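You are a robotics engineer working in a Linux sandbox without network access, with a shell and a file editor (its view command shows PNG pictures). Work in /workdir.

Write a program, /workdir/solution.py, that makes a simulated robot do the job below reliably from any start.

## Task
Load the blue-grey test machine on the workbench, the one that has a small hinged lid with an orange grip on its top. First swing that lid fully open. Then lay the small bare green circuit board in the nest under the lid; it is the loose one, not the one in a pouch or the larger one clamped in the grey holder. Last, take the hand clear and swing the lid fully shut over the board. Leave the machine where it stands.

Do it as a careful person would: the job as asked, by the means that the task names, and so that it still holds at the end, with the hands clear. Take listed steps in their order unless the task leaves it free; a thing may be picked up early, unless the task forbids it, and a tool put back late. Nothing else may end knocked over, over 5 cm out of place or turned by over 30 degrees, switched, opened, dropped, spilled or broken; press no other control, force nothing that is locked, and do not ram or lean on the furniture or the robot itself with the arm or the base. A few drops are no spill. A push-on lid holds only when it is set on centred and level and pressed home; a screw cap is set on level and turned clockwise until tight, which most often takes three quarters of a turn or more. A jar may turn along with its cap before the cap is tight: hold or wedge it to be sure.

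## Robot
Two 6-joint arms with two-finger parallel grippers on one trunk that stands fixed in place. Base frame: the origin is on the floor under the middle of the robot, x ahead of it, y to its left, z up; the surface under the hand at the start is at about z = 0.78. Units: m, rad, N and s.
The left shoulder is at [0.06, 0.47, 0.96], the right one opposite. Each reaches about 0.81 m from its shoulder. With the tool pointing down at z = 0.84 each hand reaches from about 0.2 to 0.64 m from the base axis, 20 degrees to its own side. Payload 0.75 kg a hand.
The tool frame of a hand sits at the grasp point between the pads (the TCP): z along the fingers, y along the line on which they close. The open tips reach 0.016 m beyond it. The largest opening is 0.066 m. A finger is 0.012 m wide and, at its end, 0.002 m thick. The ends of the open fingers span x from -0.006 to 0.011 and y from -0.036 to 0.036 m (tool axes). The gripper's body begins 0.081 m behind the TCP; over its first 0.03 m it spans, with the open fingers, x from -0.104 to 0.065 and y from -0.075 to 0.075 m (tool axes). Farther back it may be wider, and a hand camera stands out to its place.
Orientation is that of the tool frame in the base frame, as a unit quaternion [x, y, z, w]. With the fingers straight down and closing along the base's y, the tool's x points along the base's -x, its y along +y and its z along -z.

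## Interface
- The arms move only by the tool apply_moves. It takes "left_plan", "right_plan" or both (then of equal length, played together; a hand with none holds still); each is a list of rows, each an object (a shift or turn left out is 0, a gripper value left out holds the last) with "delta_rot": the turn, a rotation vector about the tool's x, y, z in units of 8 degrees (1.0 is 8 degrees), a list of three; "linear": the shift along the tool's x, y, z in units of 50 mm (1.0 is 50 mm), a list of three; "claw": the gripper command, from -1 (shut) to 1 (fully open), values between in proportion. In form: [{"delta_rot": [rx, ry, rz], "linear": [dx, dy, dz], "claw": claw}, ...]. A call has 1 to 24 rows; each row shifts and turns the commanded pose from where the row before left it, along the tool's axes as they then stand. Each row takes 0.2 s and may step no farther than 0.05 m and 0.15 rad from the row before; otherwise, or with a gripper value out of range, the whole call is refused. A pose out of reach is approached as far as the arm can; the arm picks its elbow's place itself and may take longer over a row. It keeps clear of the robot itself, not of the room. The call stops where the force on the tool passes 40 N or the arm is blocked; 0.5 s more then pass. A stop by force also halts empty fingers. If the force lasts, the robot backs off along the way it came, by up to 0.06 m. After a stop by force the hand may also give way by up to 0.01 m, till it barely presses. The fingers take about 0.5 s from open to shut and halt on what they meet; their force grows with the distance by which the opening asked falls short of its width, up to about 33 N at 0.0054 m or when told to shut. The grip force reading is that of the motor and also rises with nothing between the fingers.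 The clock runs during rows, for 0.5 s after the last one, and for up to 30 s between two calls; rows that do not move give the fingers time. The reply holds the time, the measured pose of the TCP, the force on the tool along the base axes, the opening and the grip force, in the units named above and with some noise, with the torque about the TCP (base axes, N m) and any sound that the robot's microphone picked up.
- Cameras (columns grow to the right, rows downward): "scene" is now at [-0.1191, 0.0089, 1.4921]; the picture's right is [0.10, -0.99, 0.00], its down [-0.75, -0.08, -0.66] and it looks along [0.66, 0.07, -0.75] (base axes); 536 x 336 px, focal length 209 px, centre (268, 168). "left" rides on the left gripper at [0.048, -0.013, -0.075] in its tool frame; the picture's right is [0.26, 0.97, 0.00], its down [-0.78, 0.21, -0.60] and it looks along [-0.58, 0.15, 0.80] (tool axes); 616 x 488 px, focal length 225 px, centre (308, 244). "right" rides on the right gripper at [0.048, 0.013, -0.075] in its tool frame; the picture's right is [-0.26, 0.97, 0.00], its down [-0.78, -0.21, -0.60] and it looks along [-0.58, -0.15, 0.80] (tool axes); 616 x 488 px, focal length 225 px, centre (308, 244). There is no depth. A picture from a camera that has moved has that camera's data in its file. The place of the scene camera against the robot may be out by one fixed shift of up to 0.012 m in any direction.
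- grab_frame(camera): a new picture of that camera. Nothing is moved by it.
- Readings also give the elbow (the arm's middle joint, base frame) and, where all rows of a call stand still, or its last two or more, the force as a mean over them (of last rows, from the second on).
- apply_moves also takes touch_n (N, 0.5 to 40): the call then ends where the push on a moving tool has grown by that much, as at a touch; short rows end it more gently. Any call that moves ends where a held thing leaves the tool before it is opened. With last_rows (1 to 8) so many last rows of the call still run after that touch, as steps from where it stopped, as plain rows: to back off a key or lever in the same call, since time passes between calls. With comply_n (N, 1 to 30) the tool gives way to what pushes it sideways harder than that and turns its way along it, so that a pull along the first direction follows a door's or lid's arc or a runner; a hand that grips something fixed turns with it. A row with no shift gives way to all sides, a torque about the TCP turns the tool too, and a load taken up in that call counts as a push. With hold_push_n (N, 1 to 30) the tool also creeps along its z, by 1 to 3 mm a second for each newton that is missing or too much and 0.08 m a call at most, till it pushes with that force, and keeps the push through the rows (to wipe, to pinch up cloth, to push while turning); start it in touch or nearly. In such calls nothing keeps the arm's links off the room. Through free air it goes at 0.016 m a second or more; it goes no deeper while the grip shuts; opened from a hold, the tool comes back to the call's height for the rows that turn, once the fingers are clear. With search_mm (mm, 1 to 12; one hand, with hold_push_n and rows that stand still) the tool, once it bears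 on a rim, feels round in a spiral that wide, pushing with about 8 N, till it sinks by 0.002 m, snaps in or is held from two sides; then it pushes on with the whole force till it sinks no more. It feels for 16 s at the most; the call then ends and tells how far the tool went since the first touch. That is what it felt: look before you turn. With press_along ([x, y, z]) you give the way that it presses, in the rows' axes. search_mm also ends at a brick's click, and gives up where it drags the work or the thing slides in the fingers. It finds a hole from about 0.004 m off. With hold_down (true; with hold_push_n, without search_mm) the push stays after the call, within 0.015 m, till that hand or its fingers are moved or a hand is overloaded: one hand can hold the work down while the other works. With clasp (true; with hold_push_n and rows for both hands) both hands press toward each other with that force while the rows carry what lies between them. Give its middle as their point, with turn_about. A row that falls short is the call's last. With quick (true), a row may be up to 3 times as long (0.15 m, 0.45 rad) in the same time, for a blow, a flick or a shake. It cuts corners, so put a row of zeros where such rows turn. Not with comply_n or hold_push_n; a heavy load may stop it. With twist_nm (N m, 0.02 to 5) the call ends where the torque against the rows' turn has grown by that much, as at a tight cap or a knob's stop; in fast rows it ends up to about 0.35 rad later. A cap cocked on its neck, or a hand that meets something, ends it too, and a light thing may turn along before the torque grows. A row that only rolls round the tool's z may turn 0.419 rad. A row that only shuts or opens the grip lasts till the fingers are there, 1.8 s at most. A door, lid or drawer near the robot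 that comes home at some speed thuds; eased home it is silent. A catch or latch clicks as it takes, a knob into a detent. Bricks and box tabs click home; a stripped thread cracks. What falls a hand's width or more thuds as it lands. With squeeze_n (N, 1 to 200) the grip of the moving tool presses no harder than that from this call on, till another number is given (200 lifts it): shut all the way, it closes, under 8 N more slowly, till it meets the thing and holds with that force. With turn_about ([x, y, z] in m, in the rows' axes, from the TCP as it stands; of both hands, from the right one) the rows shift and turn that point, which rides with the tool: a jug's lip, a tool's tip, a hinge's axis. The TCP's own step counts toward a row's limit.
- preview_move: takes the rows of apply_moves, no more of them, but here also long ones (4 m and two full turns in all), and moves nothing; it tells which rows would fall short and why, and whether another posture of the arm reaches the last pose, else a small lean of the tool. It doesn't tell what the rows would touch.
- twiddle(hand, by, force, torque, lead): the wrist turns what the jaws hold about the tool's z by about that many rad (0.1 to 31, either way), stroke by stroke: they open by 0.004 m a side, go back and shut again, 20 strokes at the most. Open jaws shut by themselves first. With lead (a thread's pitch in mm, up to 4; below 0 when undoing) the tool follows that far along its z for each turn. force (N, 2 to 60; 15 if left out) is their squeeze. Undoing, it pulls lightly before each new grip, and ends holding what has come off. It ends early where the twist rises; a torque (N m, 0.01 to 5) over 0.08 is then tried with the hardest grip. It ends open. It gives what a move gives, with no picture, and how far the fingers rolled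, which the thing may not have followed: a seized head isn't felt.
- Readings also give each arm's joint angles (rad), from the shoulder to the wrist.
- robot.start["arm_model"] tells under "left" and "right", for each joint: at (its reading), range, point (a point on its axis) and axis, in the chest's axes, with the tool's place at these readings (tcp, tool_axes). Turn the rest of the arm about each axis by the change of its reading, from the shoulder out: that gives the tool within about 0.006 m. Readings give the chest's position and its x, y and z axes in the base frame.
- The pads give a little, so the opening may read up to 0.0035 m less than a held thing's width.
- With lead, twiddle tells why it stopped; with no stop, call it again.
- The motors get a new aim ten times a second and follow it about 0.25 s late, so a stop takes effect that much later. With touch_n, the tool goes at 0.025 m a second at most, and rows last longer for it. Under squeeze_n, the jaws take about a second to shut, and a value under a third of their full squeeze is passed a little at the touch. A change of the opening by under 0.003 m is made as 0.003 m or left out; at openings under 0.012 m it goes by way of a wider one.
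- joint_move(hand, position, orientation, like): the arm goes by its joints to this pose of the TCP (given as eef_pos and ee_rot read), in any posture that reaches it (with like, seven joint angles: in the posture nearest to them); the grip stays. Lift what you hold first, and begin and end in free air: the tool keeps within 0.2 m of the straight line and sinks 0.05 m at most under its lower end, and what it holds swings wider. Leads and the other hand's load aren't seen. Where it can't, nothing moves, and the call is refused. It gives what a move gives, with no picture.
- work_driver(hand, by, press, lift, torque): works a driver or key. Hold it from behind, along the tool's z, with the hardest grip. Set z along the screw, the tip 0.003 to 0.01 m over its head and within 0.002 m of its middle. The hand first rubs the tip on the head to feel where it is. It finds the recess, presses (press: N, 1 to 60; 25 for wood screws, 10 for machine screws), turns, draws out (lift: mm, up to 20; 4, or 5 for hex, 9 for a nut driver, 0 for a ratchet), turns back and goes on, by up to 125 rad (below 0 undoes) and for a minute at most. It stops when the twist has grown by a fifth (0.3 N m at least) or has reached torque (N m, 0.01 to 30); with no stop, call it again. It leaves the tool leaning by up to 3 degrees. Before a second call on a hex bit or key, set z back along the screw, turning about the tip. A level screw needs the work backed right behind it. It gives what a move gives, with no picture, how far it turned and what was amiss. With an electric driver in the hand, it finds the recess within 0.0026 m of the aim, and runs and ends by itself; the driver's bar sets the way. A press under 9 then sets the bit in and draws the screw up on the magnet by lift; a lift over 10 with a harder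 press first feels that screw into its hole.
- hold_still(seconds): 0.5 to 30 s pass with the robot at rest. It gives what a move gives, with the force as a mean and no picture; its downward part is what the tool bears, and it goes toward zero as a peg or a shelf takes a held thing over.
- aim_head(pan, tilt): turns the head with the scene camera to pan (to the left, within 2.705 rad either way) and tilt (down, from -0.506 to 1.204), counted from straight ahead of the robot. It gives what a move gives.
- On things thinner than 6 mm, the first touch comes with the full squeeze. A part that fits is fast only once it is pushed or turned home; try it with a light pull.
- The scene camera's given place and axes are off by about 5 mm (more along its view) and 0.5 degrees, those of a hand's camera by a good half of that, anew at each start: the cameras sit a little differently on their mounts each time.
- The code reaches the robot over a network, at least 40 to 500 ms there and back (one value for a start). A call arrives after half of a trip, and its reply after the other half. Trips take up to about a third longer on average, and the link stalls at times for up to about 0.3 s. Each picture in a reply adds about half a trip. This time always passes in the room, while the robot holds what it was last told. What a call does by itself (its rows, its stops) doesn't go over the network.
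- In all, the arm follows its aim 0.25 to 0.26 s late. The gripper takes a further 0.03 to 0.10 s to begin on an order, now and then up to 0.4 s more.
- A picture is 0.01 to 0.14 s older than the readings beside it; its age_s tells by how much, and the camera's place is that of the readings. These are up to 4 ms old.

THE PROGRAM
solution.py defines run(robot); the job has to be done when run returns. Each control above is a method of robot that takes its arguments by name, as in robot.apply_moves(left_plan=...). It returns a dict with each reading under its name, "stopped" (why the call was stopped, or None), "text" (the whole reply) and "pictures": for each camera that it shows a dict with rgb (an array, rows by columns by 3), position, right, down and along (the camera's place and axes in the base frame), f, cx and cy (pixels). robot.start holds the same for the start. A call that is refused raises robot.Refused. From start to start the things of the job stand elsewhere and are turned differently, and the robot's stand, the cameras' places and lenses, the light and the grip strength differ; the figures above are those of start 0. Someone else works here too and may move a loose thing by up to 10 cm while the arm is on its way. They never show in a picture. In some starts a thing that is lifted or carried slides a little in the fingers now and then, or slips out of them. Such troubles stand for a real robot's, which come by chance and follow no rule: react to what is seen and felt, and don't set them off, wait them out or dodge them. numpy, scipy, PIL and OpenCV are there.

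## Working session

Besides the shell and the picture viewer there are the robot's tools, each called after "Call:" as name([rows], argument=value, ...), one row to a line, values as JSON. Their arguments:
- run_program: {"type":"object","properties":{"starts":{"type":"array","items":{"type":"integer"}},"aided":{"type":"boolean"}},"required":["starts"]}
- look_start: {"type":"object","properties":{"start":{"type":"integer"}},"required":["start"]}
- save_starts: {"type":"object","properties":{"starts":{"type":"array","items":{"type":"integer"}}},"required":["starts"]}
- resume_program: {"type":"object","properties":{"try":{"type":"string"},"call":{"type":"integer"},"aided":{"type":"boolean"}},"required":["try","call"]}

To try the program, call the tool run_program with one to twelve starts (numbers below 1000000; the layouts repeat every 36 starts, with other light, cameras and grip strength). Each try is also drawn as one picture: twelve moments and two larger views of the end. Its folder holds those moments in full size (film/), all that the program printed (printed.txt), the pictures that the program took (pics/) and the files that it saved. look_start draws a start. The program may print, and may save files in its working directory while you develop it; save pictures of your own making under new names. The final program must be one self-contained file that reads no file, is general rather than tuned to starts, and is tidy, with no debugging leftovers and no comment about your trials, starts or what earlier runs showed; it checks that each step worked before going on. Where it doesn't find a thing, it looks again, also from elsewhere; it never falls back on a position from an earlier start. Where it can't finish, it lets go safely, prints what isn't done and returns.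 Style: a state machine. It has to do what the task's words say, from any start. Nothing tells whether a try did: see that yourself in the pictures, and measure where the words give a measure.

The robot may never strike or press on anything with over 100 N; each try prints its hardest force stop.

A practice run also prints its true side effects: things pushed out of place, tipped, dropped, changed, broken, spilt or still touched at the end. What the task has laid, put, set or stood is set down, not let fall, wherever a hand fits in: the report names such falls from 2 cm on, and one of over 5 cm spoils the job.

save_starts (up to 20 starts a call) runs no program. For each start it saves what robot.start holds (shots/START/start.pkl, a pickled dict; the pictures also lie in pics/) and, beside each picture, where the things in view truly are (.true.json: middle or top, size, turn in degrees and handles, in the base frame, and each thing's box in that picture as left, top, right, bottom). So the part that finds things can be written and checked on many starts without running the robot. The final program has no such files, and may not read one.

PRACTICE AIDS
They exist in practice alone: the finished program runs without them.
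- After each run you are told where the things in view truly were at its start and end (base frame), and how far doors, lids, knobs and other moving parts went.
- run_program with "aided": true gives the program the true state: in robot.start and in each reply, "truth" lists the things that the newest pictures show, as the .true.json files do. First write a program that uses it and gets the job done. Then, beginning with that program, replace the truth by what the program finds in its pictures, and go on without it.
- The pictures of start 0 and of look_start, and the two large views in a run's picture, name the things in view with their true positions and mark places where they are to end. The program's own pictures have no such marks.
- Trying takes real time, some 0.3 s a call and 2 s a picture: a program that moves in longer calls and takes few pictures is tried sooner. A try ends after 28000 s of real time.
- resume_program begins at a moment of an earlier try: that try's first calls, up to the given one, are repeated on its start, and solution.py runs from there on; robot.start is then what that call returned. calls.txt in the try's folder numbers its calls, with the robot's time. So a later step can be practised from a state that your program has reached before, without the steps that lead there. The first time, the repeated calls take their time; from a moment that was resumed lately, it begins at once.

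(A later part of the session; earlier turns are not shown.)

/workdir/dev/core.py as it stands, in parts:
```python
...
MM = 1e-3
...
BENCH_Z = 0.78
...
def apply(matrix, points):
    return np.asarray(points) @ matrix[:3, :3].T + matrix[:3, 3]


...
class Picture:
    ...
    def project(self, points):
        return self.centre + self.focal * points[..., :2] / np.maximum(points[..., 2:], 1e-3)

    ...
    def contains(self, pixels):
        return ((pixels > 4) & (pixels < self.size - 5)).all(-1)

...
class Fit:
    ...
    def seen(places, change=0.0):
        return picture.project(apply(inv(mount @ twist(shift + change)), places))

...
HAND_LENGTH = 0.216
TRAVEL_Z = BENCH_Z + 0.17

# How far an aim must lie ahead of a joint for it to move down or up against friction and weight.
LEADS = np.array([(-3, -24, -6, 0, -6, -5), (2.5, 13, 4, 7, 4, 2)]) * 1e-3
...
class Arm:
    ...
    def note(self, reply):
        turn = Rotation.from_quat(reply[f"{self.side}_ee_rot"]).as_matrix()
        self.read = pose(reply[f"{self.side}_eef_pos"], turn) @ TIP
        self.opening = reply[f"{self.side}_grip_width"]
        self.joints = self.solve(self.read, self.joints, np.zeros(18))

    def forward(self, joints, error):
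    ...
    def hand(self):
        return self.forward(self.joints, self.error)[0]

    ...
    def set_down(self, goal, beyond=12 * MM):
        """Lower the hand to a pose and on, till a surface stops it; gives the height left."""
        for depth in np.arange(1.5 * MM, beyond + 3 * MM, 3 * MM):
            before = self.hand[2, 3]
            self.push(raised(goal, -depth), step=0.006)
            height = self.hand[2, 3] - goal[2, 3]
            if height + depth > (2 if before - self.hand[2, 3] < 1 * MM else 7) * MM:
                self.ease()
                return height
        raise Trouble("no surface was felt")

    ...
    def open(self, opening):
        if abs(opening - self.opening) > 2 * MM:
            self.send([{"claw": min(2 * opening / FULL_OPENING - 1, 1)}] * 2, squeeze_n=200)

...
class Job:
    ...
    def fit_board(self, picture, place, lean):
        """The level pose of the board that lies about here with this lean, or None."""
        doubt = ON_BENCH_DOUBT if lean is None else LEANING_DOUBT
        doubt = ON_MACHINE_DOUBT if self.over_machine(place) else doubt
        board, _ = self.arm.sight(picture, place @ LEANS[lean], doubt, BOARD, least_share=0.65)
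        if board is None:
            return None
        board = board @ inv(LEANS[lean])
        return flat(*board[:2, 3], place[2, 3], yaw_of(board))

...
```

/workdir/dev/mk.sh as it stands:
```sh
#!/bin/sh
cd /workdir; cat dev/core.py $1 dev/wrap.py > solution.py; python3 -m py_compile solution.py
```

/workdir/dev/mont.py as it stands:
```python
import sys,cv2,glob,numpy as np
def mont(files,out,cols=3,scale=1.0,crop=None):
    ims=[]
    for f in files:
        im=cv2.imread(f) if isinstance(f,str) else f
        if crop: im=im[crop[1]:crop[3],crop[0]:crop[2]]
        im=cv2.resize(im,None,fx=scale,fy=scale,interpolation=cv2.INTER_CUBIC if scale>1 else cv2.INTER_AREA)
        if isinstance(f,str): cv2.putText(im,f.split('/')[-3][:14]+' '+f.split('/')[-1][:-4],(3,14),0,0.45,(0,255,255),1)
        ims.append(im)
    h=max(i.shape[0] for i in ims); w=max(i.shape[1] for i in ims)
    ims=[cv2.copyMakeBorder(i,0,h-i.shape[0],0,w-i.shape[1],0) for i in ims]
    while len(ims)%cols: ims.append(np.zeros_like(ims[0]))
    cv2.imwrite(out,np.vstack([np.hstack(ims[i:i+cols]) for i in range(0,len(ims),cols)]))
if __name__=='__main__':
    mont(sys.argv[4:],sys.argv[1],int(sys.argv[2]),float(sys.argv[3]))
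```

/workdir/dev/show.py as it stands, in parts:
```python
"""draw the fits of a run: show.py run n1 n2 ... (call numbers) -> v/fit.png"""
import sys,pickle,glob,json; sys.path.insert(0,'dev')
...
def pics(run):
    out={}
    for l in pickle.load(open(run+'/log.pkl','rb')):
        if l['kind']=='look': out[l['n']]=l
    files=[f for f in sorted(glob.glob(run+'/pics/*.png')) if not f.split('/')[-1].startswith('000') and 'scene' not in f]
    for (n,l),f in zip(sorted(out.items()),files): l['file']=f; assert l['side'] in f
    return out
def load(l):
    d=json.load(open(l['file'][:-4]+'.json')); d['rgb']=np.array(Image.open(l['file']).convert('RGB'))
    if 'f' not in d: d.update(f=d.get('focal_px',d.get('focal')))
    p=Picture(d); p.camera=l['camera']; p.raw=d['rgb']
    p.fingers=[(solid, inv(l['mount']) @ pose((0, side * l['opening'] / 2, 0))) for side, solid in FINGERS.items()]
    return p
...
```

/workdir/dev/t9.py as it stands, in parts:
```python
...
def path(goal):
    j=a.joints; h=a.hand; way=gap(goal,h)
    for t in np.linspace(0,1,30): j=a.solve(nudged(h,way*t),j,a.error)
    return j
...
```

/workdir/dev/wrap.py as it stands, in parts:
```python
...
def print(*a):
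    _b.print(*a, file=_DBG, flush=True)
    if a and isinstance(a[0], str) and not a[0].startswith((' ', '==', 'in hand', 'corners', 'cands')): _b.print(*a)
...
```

```bash
cd /workdir; python3 dev/show.py 018_start20 72 74 88 2>&1 | tail -3; sed -n '/DROPPED/,$p' runs/018_start20/debug.txt | sed -n 1,14p | cut -c1-150
```

```text
    p=load(P[n]); im=np.ascontiguousarray(p.raw[...,::-1])
           ~^^^
KeyError: 72
DROPPED call 68 at [-115.   60.   10.] yaw -11.0 tilt 107 z [0.778, 0.802]
LAY_BOARD: injected slip
   [70 t111.3] left -> [405.7  -1.9 876.7] miss [-0.2  0.7 -2.5  0.3  0.4 -0.2] w 41.0 F [11.4, -18.8, -2.0]
== FIND_BOARD call 70 t 111.3
   [71 t114.9] left -> [ 270.2  329.1 1000. ] miss [-1.4  0.5  4.  -1.  -0.7  0.2] w 41.0 F [9.1, -9.2, 2.5]
   [73 t120.0] right -> [398.4 -29.8 950. ] miss [ 1.7 -0.6 -2.8 -0.4 -0.4 -0.3] w 65.9 F [-17.5, -25.2, -7.2]
      TRUE board [0.316, 0.01, 0.79] yaw -11.0 tilt 107 lid 95.0
   mount right 4 [-0.1 -1.2  3.4  0.2 -0.1  0.2] first [-0.1 -1.4  3.5  0.1 -0.1  0.2]
   [74] sight right machine share 0.83 n 461 lid 95.6 innov [ 3.6 -5.5 -2.7 -1.  -0.2 -0.3] dhand [-3.   2.4  3.3  1.   0.3  0.4] err [11.3  4.1  0.2 
   [74] sight right board share 0.60 n 10 lid 0.0 innov [ 1.2 -1.2  0.2  0.   0.   1.4] dhand [0. 0. 0. 0. 0. 0.] err [11.3  4.1  0.2  1.  -3.2  5. ] 
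   [74] sight right board share 0.76 n 86 lid 0.0 innov [  3.5  -2.8  -1.4 -12.7  -0.7  -1.5] dhand [-0.3  0.1  0.  -0.  -0.1  0. ] err [11.   4.2  0.
   in_nest False [  75.2 -109.9    0.    -0.    -0.   -91.1]
== PICK_BOARD call 74 t 120.0
   [75 t129.4] right -> [ 496.  -111.9  897. ] miss [ 3.  -0.   3.1  0.1 -0.3 -0. ] w 65.9 F [3.4, 4.1, 6.7]
```

```bash
cd /workdir; cat > dev/t12.py <<'E'
import sys; sys.path.insert(0,'dev')
from show import *
run='runs/'+sys.argv[1]; P=pics(run); ims=[]; seen=[]
at=np.array([float(x) for x in sys.argv[2:5]])
for n,l in sorted(P.items()):
    if n<int(sys.argv[5]): continue
    p=load(l); c=apply(inv(p.camera),at); px=p.project(c)
    if c[2]<0.02 or not p.contains(px) or any(norm(p.camera[:3,3]-s)<0.02 for s in seen): continue
    seen.append(p.camera[:3,3]); r=int(0.05*p.focal/c[2])
    im=cv2.getRectSubPix(p.raw,(2*r,2*r),tuple(map(float,px))); im=cv2.resize(im,(300,300),interpolation=cv2.INTER_CUBIC)[...,::-1].copy()
    cv2.putText(im,f'{n} {l["side"]} {np.round((p.camera[:3,3]-at)*1000).astype(int)}',(3,14),0,0.45,(255,0,0),1); ims.append(im)
mont(ims[:8],'v/fit.png',4,1.0); print(len(ims))
E
python3 dev/t12.py 018_start20 0.316 0.01 0.79 70
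```

```text
2
```

View /workdir/v/fit.png

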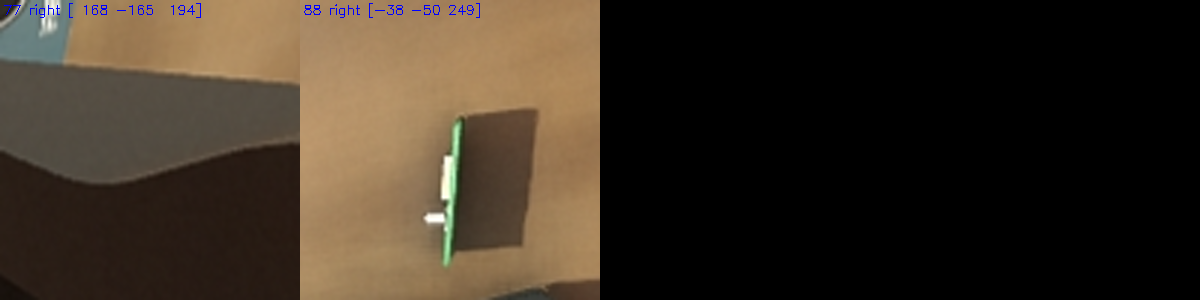

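```bash
cd /workdir; python3 - <<'E'
s=open('dev/core.py').read()
s=s.replace("BOARD, least_share=0.65)","BOARD, least_share=0.78)")
s=s.replace("""        self.opening = reply[f"{self.side}_grip_width"]
""","""        self.opening = reply[f"{self.side}_grip_width"]
        self.upward_force = reply[f"{self.side}_wrist_force"][2]
""")
s=s.replace("""            if height + depth > (2 if before - self.hand[2, 3] < 1 * MM else 7) * MM:
""","""            stalled = before - self.hand[2, 3] < 1 * MM
            if height + depth > (2 if stalled else 7) * MM or self.upward_force > TOUCH_FORCE:
""")
s=s.replace("""TRAVEL_Z = BENCH_Z + 0.17
""","""TRAVEL_Z = BENCH_Z + 0.17
TOUCH_FORCE = 14.5
""")
open('dev/core.py','w').write(s)
E
sh dev/mk.sh && echo built
```

```text
built
```

Call:
run_program(starts=[10,25,26,27,28,29,32,33,34,35])

```text
start 10: the program ran to its end; ended at 208 s after 116 calls; force stops 0; side effects: none; picture: runs/019_start10/film.png
truly, at the start (base frame, m): tester lid middle [0.399, 0.052, 0.84], turned to -0.0 degrees (shut 0.0, open 95.0); radio module middle [0.435, -0.244, 0.785], turned 50.0 degrees; tester nest top [0.408, 0.052, 0.817], turned -90.0 degrees; tester pressure plate middle [0.408, 0.052, 0.826], slid to -0.0 (shut 0.0, open 0.012); test button middle [0.378, -0.018, 0.816], slid to -0.0 (shut 0.0, open 0.002); voltage dial middle [0.43, -0.022, 0.823], turned to 0.0 degrees (shut 0.0, open 270.0); module tester middle [0.43, 0.0, 0.818], turned -90.0 degrees; flash button middle [0.378, -0.058, 0.816], slid to -0.0 (shut 0.0, open 0.002); tester power switch middle [0.428, -0.072, 0.828], turned to -0.0 degrees (shut 0.0, open 50.0); relay module middle [0.55, 0.1, 0.789], turned -102.0 degrees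; relay module middle [0.56, 0.16, 0.789], turned -85.0 degrees; clock module middle [0.38, -0.3, 0.785], turned -70.0 degrees; wifi board multipack middle [0.601, 0.319, 0.791], turned -90.0 degrees; module tester cord middle [0.632, -0.036, 0.809]; unsealed pouch middle [0.565, -0.18, 0.786], turned -92.0 degrees; breadboard middle [0.575, -0.103, 0.784], turned -83.0 degrees
truly, at the end (base frame, m): tester lid middle [0.398, 0.052, 0.84], turned to 0.0 degrees (shut 0.0, open 95.0); radio module middle [0.407, 0.051, 0.822], turned -90.0 degrees; tester nest top [0.407, 0.052, 0.817], turned -90.0 degrees; clock module middle [0.38, -0.3, 0.785], turned -70.0 degrees; flash button middle [0.377, -0.058, 0.816], slid to -0.0 (shut 0.0, open 0.002); tester power switch middle [0.428, -0.072, 0.828], turned to -0.0 degrees (shut 0.0, open 50.0); tester pressure plate middle [0.407, 0.052, 0.829], slid to 0.0029 (shut 0.0, open 0.012); index card middle [0.54, -0.38, 0.78], turned -87.0 degrees; unsealed pouch middle [0.565, -0.27, 0.786], turned -87.0 degrees; test button middle [0.377, -0.018, 0.816], slid to -0.0 (shut 0.0, open 0.002); solvent tray middle [0.52, -0.514, 0.79], turned -90.0 degrees; unsealed pouch middle [0.565, -0.18, 0.786], turned -92.0 degrees; voltage dial middle [0.429, -0.022, 0.823], turned to 0.0 degrees (shut 0.0, open 270.0); motor multipack middle [0.572, 0.444, 0.793], turned -90.0 degrees; wifi board multipack middle [0.601, 0.319, 0.791], turned -90.0 degrees; relay module middle [0.56, 0.16, 0.789], turned -85.0 degrees
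truly, parts that move: tester lid turns from 0 (shut) to 95 (open) degrees: -0 at the start, -0 to 95 on the way, 0 at the end; tester pressure plate slides from 0 (shut) to 12 (open) mm: -0 at the start, -0 to 2.9 on the way, 2.9 at the end; test button slides from 0 (shut) to 2 (open) mm: -0 at the start, -0 to -0 on the way, -0 at the end; voltage dial turns from 0 (shut) to 270 (open) degrees: 0 at the start, 0 to 0 on the way, 0 at the end; flash button slides from 0 (shut) to 2 (open) mm: -0 at the start, -0 to -0 on the way, -0 at the end; tester power switch turns from 0 (shut) to 50 (open) degrees: -0 at the start, -0 to -0 on the way, -0 at the end; small carton flap turns from 0 (shut) to 88 (open) degrees: 0 at the start, 0 to 0 on the way, 0 at the end
LAY_BOARD: the left arm was stopped: stopped in row 6 (left hand): the held thing left the tool; the commanded pose is now the measured one
Done.

start 25: the program ran to its end; ended at 162 s after 97 calls; force stops 0; side effects: none; picture: runs/019_start25/film.png
truly, at the start (base frame, m): tester lid middle [0.399, 0.052, 0.84], turned to -0.0 degrees (shut 0.0, open 95.0); radio module middle [0.366, -0.192, 0.785], turned 93.0 degrees; tester nest top [0.408, 0.052, 0.817], turned -90.0 degrees; flash button middle [0.378, -0.058, 0.816], slid to -0.0 (shut 0.0, open 0.002); tester power switch middle [0.428, -0.072, 0.828], turned to -0.0 degrees (shut 0.0, open 50.0); test button middle [0.378, -0.018, 0.816], slid to -0.0 (shut 0.0, open 0.002); voltage dial middle [0.43, -0.022, 0.823], turned to 0.0 degrees (shut 0.0, open 270.0); module tester middle [0.43, 0.0, 0.818], turned -90.0 degrees; tester pressure plate middle [0.408, 0.052, 0.826], slid to -0.0 (shut 0.0, open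 0.012); clock module middle [0.38, -0.3, 0.785], turned -70.0 degrees; unsealed pouch middle [0.565, -0.18, 0.786], turned -92.0 degrees; breadboard middle [0.575, -0.103, 0.784], turned -83.0 degrees; unsealed pouch middle [0.565, -0.27, 0.786], turned -87.0 degrees; module tester cord middle [0.632, -0.036, 0.809]; relay module middle [0.55, 0.1, 0.789], turned -102.0 degrees; index card middle [0.54, -0.38, 0.78], turned -87.0 degrees
truly, at the end (base frame, m): tester lid middle [0.398, 0.053, 0.84], turned to 0.0 degrees (shut 0.0, open 95.0); radio module middle [0.41, 0.053, 0.822], turned 90.0 degrees; tester nest top [0.407, 0.053, 0.817], turned -90.0 degrees; clock module middle [0.38, -0.3, 0.785], turned -70.0 degrees; flash button middle [0.376, -0.057, 0.816], slid to -0.0 (shut 0.0, open 0.002); tester power switch middle [0.427, -0.071, 0.828], turned to -0.0 degrees (shut 0.0, open 50.0); tester pressure plate middle [0.407, 0.053, 0.829], slid to 0.0029 (shut 0.0, open 0.012); index card middle [0.54, -0.38, 0.78], turned -87.0 degrees; unsealed pouch middle [0.565, -0.27, 0.786], turned -87.0 degrees; test button middle [0.377, -0.017, 0.816], slid to -0.0 (shut 0.0, open 0.002); solvent tray middle [0.52, -0.514, 0.79], turned -90.0 degrees; unsealed pouch middle [0.565, -0.18, 0.786], turned -92.0 degrees; voltage dial middle [0.429, -0.021, 0.823], turned to 0.0 degrees (shut 0.0, open 270.0); motor multipack middle [0.572, 0.444, 0.793], turned -90.0 degrees; wifi board multipack middle [0.601, 0.319, 0.791], turned -90.0 degrees; relay module middle [0.56, 0.16, 0.789], turned -85.0 degrees
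truly, parts that move: tester lid turns from 0 (shut) to 95 (open) degrees: -0 at the start, -0 to 95 on the way, 0 at the end; flash button slides from 0 (shut) to 2 (open) mm: -0 at the start, -0 to -0 on the way, -0 at the end; tester power switch turns from 0 (shut) to 50 (open) degrees: -0 at the start, -0 to -0 on the way, -0 at the end; test button slides from 0 (shut) to 2 (open) mm: -0 at the start, -0 to -0 on the way, -0 at the end; voltage dial turns from 0 (shut) to 270 (open) degrees: 0 at the start, 0 to 0 on the way, 0 at the end; tester pressure plate slides from 0 (shut) to 12 (open) mm: -0 at the start, -0 to 2.9 on the way, 2.9 at the end
Done.

start 26: the program ran to its end; ended at 214 s after 118 calls; force stops 0; side effects: none; picture: runs/019_start26/film.png
truly, at the start (base frame, m): tester lid middle [0.399, 0.052, 0.84], turned to -0.0 degrees (shut 0.0, open 95.0); radio module middle [0.307, -0.249, 0.785], turned -66.0 degrees; tester nest top [0.408, 0.052, 0.817], turned -90.0 degrees; flash button middle [0.378, -0.058, 0.816], slid to -0.0 (shut 0.0, open 0.002); test button middle [0.378, -0.018, 0.816], slid to -0.0 (shut 0.0, open 0.002); voltage dial middle [0.43, -0.022, 0.823], turned to 0.0 degrees (shut 0.0, open 270.0); tester pressure plate middle [0.408, 0.052, 0.826], slid to -0.0 (shut 0.0, open 0.012); module tester middle [0.43, 0.0, 0.818], turned -90.0 degrees; clock module middle [0.38, -0.3, 0.785], turned -70.0 degrees; unsealed pouch middle [0.565, -0.18, 0.786], turned -92.0 degrees; breadboard middle [0.575, -0.103, 0.784], turned -83.0 degrees; unsealed pouch middle [0.565, -0.27, 0.786], turned -87.0 degrees; module tester cord middle [0.632, -0.036, 0.809]; relay module middle [0.55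, 0.1, 0.789], turned -102.0 degrees; relay module middle [0.56, 0.16, 0.789], turned -85.0 degrees; index card middle [0.54, -0.38, 0.78], turned -87.0 degrees
truly, at the end (base frame, m): tester lid middle [0.399, 0.051, 0.84], turned to 0.0 degrees (shut 0.0, open 95.0); radio module middle [0.409, 0.05, 0.822], turned -90.0 degrees; tester nest top [0.408, 0.051, 0.817], turned -90.0 degrees; clock module middle [0.38, -0.3, 0.785], turned -70.0 degrees; tester pressure plate middle [0.408, 0.051, 0.829], slid to 0.0029 (shut 0.0, open 0.012); flash button middle [0.378, -0.059, 0.816], slid to -0.0 (shut 0.0, open 0.002); tester power switch middle [0.429, -0.073, 0.828], turned to -0.0 degrees (shut 0.0, open 50.0); index card middle [0.54, -0.38, 0.78], turned -87.0 degrees; unsealed pouch middle [0.565, -0.27, 0.786], turned -87.0 degrees; solvent tray middle [0.52, -0.514, 0.79], turned -90.0 degrees; test button middle [0.378, -0.019, 0.816], slid to -0.0 (shut 0.0, open 0.002); wifi board multipack middle [0.601, 0.319, 0.791], turned -90.0 degrees; motor multipack middle [0.572, 0.444, 0.793], turned -90.0 degrees; relay module middle [0.56, 0.16, 0.789], turned -85.0 degrees; unsealed pouch middle [0.565, -0.18, 0.786], turned -92.0 degrees; voltage dial middle [0.43, -0.023, 0.823], turned to 0.0 degrees (shut 0.0, open 270.0)
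truly, parts that move: tester lid turns from 0 (shut) to 95 (open) degrees: -0 at the start, -0 to 95 on the way, 0 at the end; flash button slides from 0 (shut) to 2 (open) mm: -0 at the start, -0 to -0 on the way, -0 at the end; test button slides from 0 (shut) to 2 (open) mm: -0 at the start, -0 to -0 on the way, -0 at the end; voltage dial turns from 0 (shut) to 270 (open) degrees: 0 at the start, 0 to 0 on the way, 0 at the end; tester pressure plate slides from 0 (shut) to 12 (open) mm: -0 at the start, -0 to 2.9 on the way, 2.9 at the end; tester power switch turns from 0 (shut) to 50 (open) degrees: -0 at the start, -0 to -0 on the way, -0 at the end
PASS_BOARD: the right arm was stopped: stopped in row 4 (right hand): the held thing left the tool; the commanded pose is now the measured one
Done.

start 27: the program ran to its end; ended at 185 s after 106 calls; force stops 1, the hardest at 40 N; side effects: none; picture: runs/019_start27/film.png
truly, at the start (base frame, m): tester lid middle [0.399, 0.002, 0.84], turned to -0.0 degrees (shut 0.0, open 95.0); radio module middle [0.313, -0.256, 0.785], turned 134.0 degrees; tester nest top [0.408, 0.002, 0.817], turned -90.0 degrees; flash button middle [0.378, -0.108, 0.816], slid to -0.0 (shut 0.0, open 0.002); test button middle [0.378, -0.068, 0.816], slid to -0.0 (shut 0.0, open 0.002); voltage dial middle [0.43, -0.072, 0.823], turned to 0.0 degrees (shut 0.0, open 270.0); tester pressure plate middle [0.408, 0.002, 0.826], slid to -0.0 (shut 0.0, open 0.012); clock module middle [0.38, -0.35, 0.785], turned -70.0 degrees; module tester middle [0.43, -0.05, 0.818], turned -90.0 degrees; unsealed pouch middle [0.565, -0.23, 0.786], turned -92.0 degrees; unsealed pouch middle [0.565, -0.32,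 0.786], turned -87.0 degrees; breadboard middle [0.575, -0.153, 0.784], turned -83.0 degrees; relay module middle [0.55, 0.05, 0.789], turned -102.0 degrees; index card middle [0.54, -0.43, 0.78], turned -87.0 degrees; module tester cord middle [0.632, -0.086, 0.809]; relay module middle [0.56, 0.11, 0.789], turned -85.0 degrees
truly, at the end (base frame, m): tester lid middle [0.4, 0.004, 0.84], turned to 0.0 degrees (shut 0.0, open 95.0); radio module middle [0.412, 0.004, 0.822], turned 89.0 degrees; tester nest top [0.41, 0.004, 0.817], turned -91.0 degrees; clock module middle [0.38, -0.35, 0.785], turned -70.0 degrees; flash button middle [0.377, -0.106, 0.816], slid to -0.0 (shut 0.0, open 0.002); tester power switch middle [0.427, -0.121, 0.828], turned to -0.0 degrees (shut 0.0, open 50.0); test button middle [0.378, -0.066, 0.816], slid to -0.0 (shut 0.0, open 0.002); voltage dial middle [0.43, -0.071, 0.823], turned to 0.0 degrees (shut 0.0, open 270.0); unsealed pouch middle [0.565, -0.32, 0.786], turned -87.0 degrees; index card middle [0.54, -0.43, 0.78], turned -87.0 degrees; unsealed pouch middle [0.565, -0.23, 0.786], turned -92.0 degrees; motor multipack middle [0.572, 0.394, 0.793], turned -90.0 degrees; module tester middle [0.431, -0.049, 0.818], turned -91.0 degrees; tester pressure plate middle [0.41, 0.004, 0.829], slid to 0.0029 (shut 0.0, open 0.012); wifi board multipack middle [0.601, 0.269, 0.791], turned -90.0 degrees; solvent tray middle [0.52, -0.564, 0.79], turned -90.0 degrees
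truly, parts that move: tester lid turns from 0 (shut) to 95 (open) degrees: -0 at the start, -0 to 95 on the way, 0 at the end; flash button slides from 0 (shut) to 2 (open) mm: -0 at the start, -0 to -0 on the way, -0 at the end; test button slides from 0 (shut) to 2 (open) mm: -0 at the start, -0 to -0 on the way, -0 at the end; voltage dial turns from 0 (shut) to 270 (open) degrees: 0 at the start, 0 to 0 on the way, 0 at the end; tester pressure plate slides from 0 (shut) to 12 (open) mm: -0 at the start, -0 to 2.9 on the way, 2.9 at the end; tester power switch turns from 0 (shut) to 50 (open) degrees: -0 at the start, -0 to -0 on the way, -0 at the end
OPEN_LID: the left arm was stopped: stopped in row 2 (left hand): the force on the tool passed its limit at 40 N (the readings are from after the stop); the commanded pose is now the measured one
PICK_BOARD: the board has moved
Done.

start 28: the program ran to its end; ended at 176 s after 99 calls; force stops 0; side effects: none; picture: runs/019_start28/film.png
truly, at the start (base frame, m): tester lid middle [0.399, 0.052, 0.84], turned to -0.0 degrees (shut 0.0, open 95.0); radio module middle [0.45, -0.199, 0.785], turned 71.0 degrees; tester nest top [0.408, 0.052, 0.817], turned -90.0 degrees; tester pressure plate middle [0.408, 0.052, 0.826], slid to -0.0 (shut 0.0, open 0.012); test button middle [0.378, -0.018, 0.816], slid to -0.0 (shut 0.0, open 0.002); voltage dial middle [0.43, -0.022, 0.823], turned to 0.0 degrees (shut 0.0, open 270.0); module tester middle [0.43, 0.0, 0.818], turned -90.0 degrees; flash button middle [0.378, -0.058, 0.816], slid to -0.0 (shut 0.0, open 0.002); tester power switch middle [0.428, -0.072, 0.828], turned to -0.0 degrees (shut 0.0, open 50.0); relay module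 middle [0.55, 0.1, 0.789], turned -102.0 degrees; clock module middle [0.38, -0.3, 0.785], turned -70.0 degrees; relay module middle [0.56, 0.16, 0.789], turned -85.0 degrees; unsealed pouch middle [0.565, -0.18, 0.786], turned -92.0 degrees; unsealed pouch middle [0.565, -0.27, 0.786], turned -87.0 degrees; breadboard middle [0.575, -0.103, 0.784], turned -83.0 degrees; wifi board multipack middle [0.601, 0.319, 0.791], turned -90.0 degrees
truly, at the end (base frame, m): tester lid middle [0.399, 0.052, 0.84], turned to 0.0 degrees (shut 0.0, open 95.0); radio module middle [0.411, 0.051, 0.822], turned 90.0 degrees; tester nest top [0.408, 0.052, 0.817], turned -90.0 degrees; clock module middle [0.38, -0.3, 0.785], turned -70.0 degrees; flash button middle [0.378, -0.058, 0.816], slid to -0.0 (shut 0.0, open 0.002); tester power switch middle [0.428, -0.072, 0.828], turned to -0.0 degrees (shut 0.0, open 50.0); tester pressure plate middle [0.408, 0.052, 0.829], slid to 0.0029 (shut 0.0, open 0.012); index card middle [0.54, -0.38, 0.78], turned -87.0 degrees; unsealed pouch middle [0.565, -0.27, 0.786], turned -87.0 degrees; test button middle [0.378, -0.018, 0.816], slid to -0.0 (shut 0.0, open 0.002); solvent tray middle [0.52, -0.514, 0.79], turned -90.0 degrees; unsealed pouch middle [0.565, -0.18, 0.786], turned -92.0 degrees; voltage dial middle [0.43, -0.022, 0.823], turned to 0.0 degrees (shut 0.0, open 270.0); motor multipack middle [0.572, 0.444, 0.793], turned -90.0 degrees; wifi board multipack middle [0.601, 0.319, 0.791], turned -90.0 degrees; relay module middle [0.56, 0.16, 0.789], turned -85.0 degrees
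truly, parts that move: tester lid turns from 0 (shut) to 95 (open) degrees: -0 at the start, -0 to 95 on the way, 0 at the end; tester pressure plate slides from 0 (shut) to 12 (open) mm: -0 at the start, -0 to 2.9 on the way, 2.9 at the end; test button slides from 0 (shut) to 2 (open) mm: -0 at the start, -0 to -0 on the way, -0 at the end; voltage dial turns from 0 (shut) to 270 (open) degrees: 0 at the start, 0 to 0 on the way, 0 at the end; flash button slides from 0 (shut) to 2 (open) mm: -0 at the start, -0 to -0 on the way, -0 at the end; tester power switch turns from 0 (shut) to 50 (open) degrees: -0 at the start, -0 to -0 on the way, -0 at the end; small carton flap turns from 0 (shut) to 88 (open) degrees: 0 at the start, 0 to 0 on the way, 0 at the end
Done.

start 29: the program ran to its end; ended at 188 s after 121 calls; force stops 1, the hardest at 40 N; side effects: none; picture: runs/019_start29/film.png
truly, at the start (base frame, m): tester lid middle [0.399, 0.002, 0.84], turned to -0.0 degrees (shut 0.0, open 95.0); radio module middle [0.319, -0.257, 0.785], turned 84.0 degrees; tester nest top [0.408, 0.002, 0.817], turned -90.0 degrees; tester pressure plate middle [0.408, 0.002, 0.826], slid to -0.0 (shut 0.0, open 0.012); test button middle [0.378, -0.068, 0.816], slid to -0.0 (shut 0.0, open 0.002); voltage dial middle [0.43, -0.072, 0.823], turned to 0.0 degrees (shut 0.0, open 270.0); module tester middle [0.43, -0.05, 0.818], turned -90.0 degrees; flash button middle [0.378, -0.108, 0.816], slid to -0.0 (shut 0.0, open 0.002); tester power switch middle [0.428, -0.122, 0.828], turned to -0.0 degrees (shut 0.0, open 50.0); clock module middle [0.38, -0.35, 0.785], turned -70.0 degrees; relay module middle [0.55, 0.05, 0.789], turned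 -102.0 degrees; relay module middle [0.56, 0.11, 0.789], turned -85.0 degrees; unsealed pouch middle [0.565, -0.32, 0.786], turned -87.0 degrees; unsealed pouch middle [0.565, -0.23, 0.786], turned -92.0 degrees; index card middle [0.54, -0.43, 0.78], turned -87.0 degrees; breadboard middle [0.575, -0.153, 0.784], turned -83.0 degrees
truly, at the end (base frame, m): tester lid middle [0.398, 0.002, 0.84], turned to 0.0 degrees (shut 0.0, open 95.0); radio module middle [0.409, -0.001, 0.822], turned 90.0 degrees; tester nest top [0.408, 0.002, 0.817], turned -90.0 degrees; clock module middle [0.38, -0.35, 0.785], turned -70.0 degrees; flash button middle [0.378, -0.108, 0.816], slid to -0.0 (shut 0.0, open 0.002); tester power switch middle [0.428, -0.122, 0.828], turned to -0.0 degrees (shut 0.0, open 50.0); test button middle [0.378, -0.068, 0.816], slid to -0.0 (shut 0.0, open 0.002); voltage dial middle [0.43, -0.072, 0.823], turned to 0.0 degrees (shut 0.0, open 270.0); unsealed pouch middle [0.565, -0.32, 0.786], turned -87.0 degrees; unsealed pouch middle [0.565, -0.23, 0.786], turned -92.0 degrees; index card middle [0.54, -0.43, 0.78], turned -87.0 degrees; module tester middle [0.43, -0.05, 0.818], turned -90.0 degrees; motor multipack middle [0.572, 0.394, 0.793], turned -90.0 degrees; tester pressure plate middle [0.408, 0.002, 0.829], slid to 0.0029 (shut 0.0, open 0.012); wifi board multipack middle [0.601, 0.269, 0.791], turned -90.0 degrees; breadboard middle [0.575, -0.153, 0.784], turned -83.0 degrees
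truly, parts that move: tester lid turns from 0 (shut) to 95 (open) degrees: -0 at the start, -0 to 95 on the way, 0 at the end; tester pressure plate slides from 0 (shut) to 12 (open) mm: -0 at the start, -0 to 2.9 on the way, 2.9 at the end; test button slides from 0 (shut) to 2 (open) mm: -0 at the start, -0 to -0 on the way, -0 at the end; voltage dial turns from 0 (shut) to 270 (open) degrees: 0 at the start, 0 to 0 on the way, 0 at the end; flash button slides from 0 (shut) to 2 (open) mm: -0 at the start, -0 to -0 on the way, -0 at the end; tester power switch turns from 0 (shut) to 50 (open) degrees: -0 at the start, -0 to -0 on the way, -0 at the end
PICK_BOARD: the board has moved
SHUT_LID: the left arm was stopped: stopped in row 4 (left hand): the force on the tool passed its limit at 40 N (the readings are from after the stop); the commanded pose is now the measured one
Done.

start 32: the program ran to its end; ended at 150 s after 92 calls; force stops 0; side effects: none; picture: runs/019_start32/film.png
truly, at the start (base frame, m): tester lid middle [0.399, 0.052, 0.84], turned to -0.0 degrees (shut 0.0, open 95.0); radio module middle [0.326, -0.193, 0.785], turned 164.0 degrees; tester nest top [0.408, 0.052, 0.817], turned -90.0 degrees; flash button middle [0.378, -0.058, 0.816], slid to -0.0 (shut 0.0, open 0.002); tester power switch middle [0.428, -0.072, 0.828], turned to -0.0 degrees (shut 0.0, open 50.0); test button middle [0.378, -0.018, 0.816], slid to -0.0 (shut 0.0, open 0.002); voltage dial middle [0.43, -0.022, 0.823], turned to 0.0 degrees (shut 0.0, open 270.0); tester pressure plate middle [0.408, 0.052, 0.826], slid to -0.0 (shut 0.0, open 0.012); module tester middle [0.43, 0.0, 0.818], turned -90.0 degrees; clock module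 middle [0.38, -0.3, 0.785], turned -70.0 degrees; relay module middle [0.56, 0.16, 0.789], turned -85.0 degrees; relay module middle [0.55, 0.1, 0.789], turned -102.0 degrees; unsealed pouch middle [0.565, -0.18, 0.786], turned -92.0 degrees; breadboard middle [0.575, -0.103, 0.784], turned -83.0 degrees; wifi board multipack middle [0.601, 0.319, 0.791], turned -90.0 degrees; unsealed pouch middle [0.565, -0.27, 0.786], turned -87.0 degrees
truly, at the end (base frame, m): tester lid middle [0.399, 0.053, 0.84], turned to 0.0 degrees (shut 0.0, open 95.0); radio module middle [0.411, 0.05, 0.822], turned 90.0 degrees; tester nest top [0.408, 0.053, 0.817], turned -90.0 degrees; clock module middle [0.38, -0.3, 0.785], turned -70.0 degrees; tester power switch middle [0.428, -0.071, 0.828], turned to -0.0 degrees (shut 0.0, open 50.0); flash button middle [0.377, -0.057, 0.816], slid to -0.0 (shut 0.0, open 0.002); index card middle [0.54, -0.38, 0.78], turned -87.0 degrees; tester pressure plate middle [0.408, 0.053, 0.829], slid to 0.0029 (shut 0.0, open 0.012); unsealed pouch middle [0.565, -0.27, 0.786], turned -87.0 degrees; solvent tray middle [0.52, -0.514, 0.79], turned -90.0 degrees; test button middle [0.378, -0.017, 0.816], slid to -0.0 (shut 0.0, open 0.002); unsealed pouch middle [0.565, -0.18, 0.786], turned -92.0 degrees; motor multipack middle [0.572, 0.444, 0.793], turned -90.0 degrees; voltage dial middle [0.429, -0.021, 0.823], turned to 0.0 degrees (shut 0.0, open 270.0); wifi board multipack middle [0.601, 0.319, 0.791], turned -90.0 degrees; relay module middle [0.56, 0.16, 0.789], turned -85.0 degrees
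truly, parts that move: tester lid turns from 0 (shut) to 95 (open) degrees: -0 at the start, -0 to 95 on the way, 0 at the end; flash button slides from 0 (shut) to 2 (open) mm: -0 at the start, -0 to -0 on the way, -0 at the end; tester power switch turns from 0 (shut) to 50 (open) degrees: -0 at the start, -0 to -0 on the way, -0 at the end; test button slides from 0 (shut) to 2 (open) mm: -0 at the start, -0 to -0 on the way, -0 at the end; voltage dial turns from 0 (shut) to 270 (open) degrees: 0 at the start, 0 to 0 on the way, 0 at the end; tester pressure plate slides from 0 (shut) to 12 (open) mm: -0 at the start, -0 to 2.9 on the way, 2.9 at the end
Done.

start 33: the program ran to its end; ended at 213 s after 123 calls; force stops 0; side effects: none; picture: runs/019_start33/film.png
truly, at the start (base frame, m): tester lid middle [0.399, 0.052, 0.84], turned to -0.0 degrees (shut 0.0, open 95.0); radio module middle [0.37, -0.158, 0.785], turned -72.0 degrees; tester nest top [0.408, 0.052, 0.817], turned -90.0 degrees; tester pressure plate middle [0.408, 0.052, 0.826], slid to -0.0 (shut 0.0, open 0.012); tester power switch middle [0.428, -0.072, 0.828], turned to -0.0 degrees (shut 0.0, open 50.0); flash button middle [0.378, -0.058, 0.816], slid to -0.0 (shut 0.0, open 0.002); test button middle [0.378, -0.018, 0.816], slid to -0.0 (shut 0.0, open 0.002); module tester middle [0.43, 0.0, 0.818], turned -90.0 degrees; voltage dial middle [0.43, -0.022, 0.823], turned to 0.0 degrees (shut 0.0, open 270.0); relay module middle [0.56, 0.16, 0.789], turned -85.0 degrees; relay module middle [0.55, 0.1, 0.789], turned -102.0 degrees; clock module middle [0.38, -0.3, 0.785], turned -70.0 degrees; wifi board multipack middle [0.601, 0.319, 0.791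], turned -90.0 degrees; unsealed pouch middle [0.565, -0.18, 0.786], turned -92.0 degrees; unsealed pouch middle [0.565, -0.27, 0.786], turned -87.0 degrees; breadboard middle [0.575, -0.103, 0.784], turned -83.0 degrees
truly, at the end (base frame, m): tester lid middle [0.398, 0.053, 0.84], turned to 0.0 degrees (shut 0.0, open 95.0); tester nest top [0.407, 0.053, 0.817], turned -90.0 degrees; clock module middle [0.38, -0.3, 0.785], turned -70.0 degrees; flash button middle [0.376, -0.057, 0.816], slid to -0.0 (shut 0.0, open 0.002); tester power switch middle [0.427, -0.071, 0.828], turned to -0.0 degrees (shut 0.0, open 50.0); tester pressure plate middle [0.407, 0.053, 0.829], slid to 0.0029 (shut 0.0, open 0.012); index card middle [0.54, -0.38, 0.78], turned -87.0 degrees; unsealed pouch middle [0.565, -0.27, 0.786], turned -87.0 degrees; solvent tray middle [0.52, -0.514, 0.79], turned -90.0 degrees; test button middle [0.377, -0.017, 0.816], slid to -0.0 (shut 0.0, open 0.002); unsealed pouch middle [0.565, -0.18, 0.786], turned -92.0 degrees; voltage dial middle [0.429, -0.021, 0.823], turned to 0.0 degrees (shut 0.0, open 270.0); motor multipack middle [0.572, 0.444, 0.793], turned -90.0 degrees; wifi board multipack middle [0.601, 0.319, 0.791], turned -90.0 degrees; relay module middle [0.56, 0.16, 0.789], turned -85.0 degrees; module tester middle [0.429, 0.001, 0.818], turned -90.0 degrees
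truly, parts that move: tester lid turns from 0 (shut) to 95 (open) degrees: -0 at the start, -0 to 95 on the way, 0 at the end; tester pressure plate slides from 0 (shut) to 12 (open) mm: -0 at the start, -0 to 2.9 on the way, 2.9 at the end; tester power switch turns from 0 (shut) to 50 (open) degrees: -0 at the start, -0 to -0 on the way, -0 at the end; flash button slides from 0 (shut) to 2 (open) mm: -0 at the start, -0 to -0 on the way, -0 at the end; test button slides from 0 (shut) to 2 (open) mm: -0 at the start, -0 to -0 on the way, -0 at the end; voltage dial turns from 0 (shut) to 270 (open) degrees: 0 at the start, 0 to 0 on the way, 0 at the end
PICK_BOARD: the board has moved
PASS_BOARD: the right arm was stopped: stopped in row 12 (right hand): the held thing left the tool; the commanded pose is now the measured one
PICK_BOARD: the fingers missed the board
Done.

start 34: the program ran to its end; ended at 176 s after 90 calls; force stops 0; side effects: none; picture: runs/019_start34/film.png
truly, at the start (base frame, m): tester lid middle [0.399, 0.002, 0.84], turned to -0.0 degrees (shut 0.0, open 95.0); radio module middle [0.285, -0.302, 0.785], turned 99.0 degrees; tester nest top [0.408, 0.002, 0.817], turned -90.0 degrees; tester pressure plate middle [0.408, 0.002, 0.826], slid to -0.0 (shut 0.0, open 0.012); flash button middle [0.378, -0.108, 0.816], slid to -0.0 (shut 0.0, open 0.002); tester power switch middle [0.428, -0.122, 0.828], turned to -0.0 degrees (shut 0.0, open 50.0); test button middle [0.378, -0.068, 0.816], slid to -0.0 (shut 0.0, open 0.002); voltage dial middle [0.43, -0.072, 0.823], turned to 0.0 degrees (shut 0.0, open 270.0); module tester middle [0.43, -0.05, 0.818], turned -90.0 degrees; relay module middle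 [0.56, 0.11, 0.789], turned -85.0 degrees; relay module middle [0.55, 0.05, 0.789], turned -102.0 degrees; clock module middle [0.38, -0.35, 0.785], turned -70.0 degrees; unsealed pouch middle [0.565, -0.23, 0.786], turned -92.0 degrees; wifi board multipack middle [0.601, 0.269, 0.791], turned -90.0 degrees; breadboard middle [0.575, -0.153, 0.784], turned -83.0 degrees; unsealed pouch middle [0.565, -0.32, 0.786], turned -87.0 degrees
truly, at the end (base frame, m): tester lid middle [0.399, 0.003, 0.84], turned to -0.0 degrees (shut 0.0, open 95.0); radio module middle [0.412, 0.001, 0.822], turned 90.0 degrees; tester nest top [0.408, 0.003, 0.817], turned -90.0 degrees; clock module middle [0.38, -0.35, 0.785], turned -70.0 degrees; flash button middle [0.377, -0.107, 0.816], slid to -0.0 (shut 0.0, open 0.002); tester power switch middle [0.427, -0.122, 0.828], turned to -0.0 degrees (shut 0.0, open 50.0); test button middle [0.378, -0.067, 0.816], slid to -0.0 (shut 0.0, open 0.002); voltage dial middle [0.43, -0.072, 0.823], turned to 0.0 degrees (shut 0.0, open 270.0); unsealed pouch middle [0.565, -0.32, 0.786], turned -87.0 degrees; index card middle [0.54, -0.43, 0.78], turned -87.0 degrees; unsealed pouch middle [0.565, -0.23, 0.786], turned -92.0 degrees; motor multipack middle [0.572, 0.394, 0.793], turned -90.0 degrees; module tester middle [0.43, -0.05, 0.818], turned -90.0 degrees; tester pressure plate middle [0.408, 0.003, 0.829], slid to 0.0029 (shut 0.0, open 0.012); wifi board multipack middle [0.601, 0.269, 0.791], turned -90.0 degrees; solvent tray middle [0.52, -0.564, 0.79], turned -90.0 degrees
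truly, parts that move: tester lid turns from 0 (shut) to 95 (open) degrees: -0 at the start, -0 to 95 on the way, -0 at the end; tester pressure plate slides from 0 (shut) to 12 (open) mm: -0 at the start, -0 to 2.9 on the way, 2.9 at the end; flash button slides from 0 (shut) to 2 (open) mm: -0 at the start, -0 to -0 on the way, -0 at the end; tester power switch turns from 0 (shut) to 50 (open) degrees: -0 at the start, -0 to -0 on the way, -0 at the end; test button slides from 0 (shut) to 2 (open) mm: -0 at the start, -0 to -0 on the way, -0 at the end; voltage dial turns from 0 (shut) to 270 (open) degrees: 0 at the start, 0 to 0 on the way, 0 at the end
Done.

start 35: the program ran to its end; ended at 168 s after 102 calls; force stops 0; side effects: none; picture: runs/019_start35/film.png
truly, at the start (base frame, m): tester lid middle [0.399, 0.052, 0.84], turned to -0.0 degrees (shut 0.0, open 95.0); radio module middle [0.379, -0.215, 0.785], turned 66.0 degrees; tester nest top [0.408, 0.052, 0.817], turned -90.0 degrees; flash button middle [0.378, -0.058, 0.816], slid to -0.0 (shut 0.0, open 0.002); tester power switch middle [0.428, -0.072, 0.828], turned to -0.0 degrees (shut 0.0, open 50.0); test button middle [0.378, -0.018, 0.816], slid to -0.0 (shut 0.0, open 0.002); voltage dial middle [0.43, -0.022, 0.823], turned to 0.0 degrees (shut 0.0, open 270.0); tester pressure plate middle [0.408, 0.052, 0.826], slid to -0.0 (shut 0.0, open 0.012); module tester middle [0.43, 0.0, 0.818], turned -90.0 degrees; clock module middle [0.38, -0.3, 0.785], turned -70.0 degrees; unsealed pouch middle [0.565, -0.18, 0.786], turned -92.0 degrees; breadboard middle [0.575, -0.103, 0.784], turned -83.0 degrees; unsealed pouch middle [0.565, -0.27, 0.786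], turned -87.0 degrees; module tester cord middle [0.632, -0.036, 0.809]; relay module middle [0.55, 0.1, 0.789], turned -102.0 degrees; relay module middle [0.56, 0.16, 0.789], turned -85.0 degrees
truly, at the end (base frame, m): tester lid middle [0.398, 0.052, 0.84], turned to 0.0 degrees (shut 0.0, open 95.0); radio module middle [0.409, 0.051, 0.822], turned 90.0 degrees; tester nest top [0.407, 0.052, 0.817], turned -90.0 degrees; clock module middle [0.38, -0.3, 0.785], turned -70.0 degrees; tester power switch middle [0.427, -0.072, 0.828], turned to -0.0 degrees (shut 0.0, open 50.0); flash button middle [0.377, -0.058, 0.816], slid to -0.0 (shut 0.0, open 0.002); index card middle [0.54, -0.38, 0.78], turned -87.0 degrees; unsealed pouch middle [0.565, -0.27, 0.786], turned -87.0 degrees; tester pressure plate middle [0.407, 0.052, 0.829], slid to 0.0029 (shut 0.0, open 0.012); test button middle [0.377, -0.018, 0.816], slid to -0.0 (shut 0.0, open 0.002); solvent tray middle [0.52, -0.514, 0.79], turned -90.0 degrees; unsealed pouch middle [0.565, -0.18, 0.786], turned -92.0 degrees; voltage dial middle [0.429, -0.022, 0.823], turned to 0.0 degrees (shut 0.0, open 270.0); motor multipack middle [0.572, 0.444, 0.793], turned -90.0 degrees; wifi board multipack middle [0.601, 0.319, 0.791], turned -90.0 degrees; relay module middle [0.56, 0.16, 0.789], turned -85.0 degrees
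truly, parts that move: tester lid turns from 0 (shut) to 95 (open) degrees: -0 at the start, -0 to 95 on the way, 0 at the end; flash button slides from 0 (shut) to 2 (open) mm: -0 at the start, -0 to -0 on the way, -0 at the end; tester power switch turns from 0 (shut) to 50 (open) degrees: -0 at the start, -0 to -0 on the way, -0 at the end; test button slides from 0 (shut) to 2 (open) mm: -0 at the start, -0 to -0 on the way, -0 at the end; voltage dial turns from 0 (shut) to 270 (open) degrees: 0 at the start, 0 to 0 on the way, 0 at the end; tester pressure plate slides from 0 (shut) to 12 (open) mm: -0 at the start, -0 to 2.9 on the way, 2.9 at the end; small carton flap turns from 0 (shut) to 88 (open) degrees: 0 at the start, 0 to 0 on the way, 0 at the end
PICK_BOARD: the board has moved
PASS_BOARD: the right arm was stopped: stopped in row 16 (right hand): the held thing left the tool; the commanded pose is now the measured one
Done.
```

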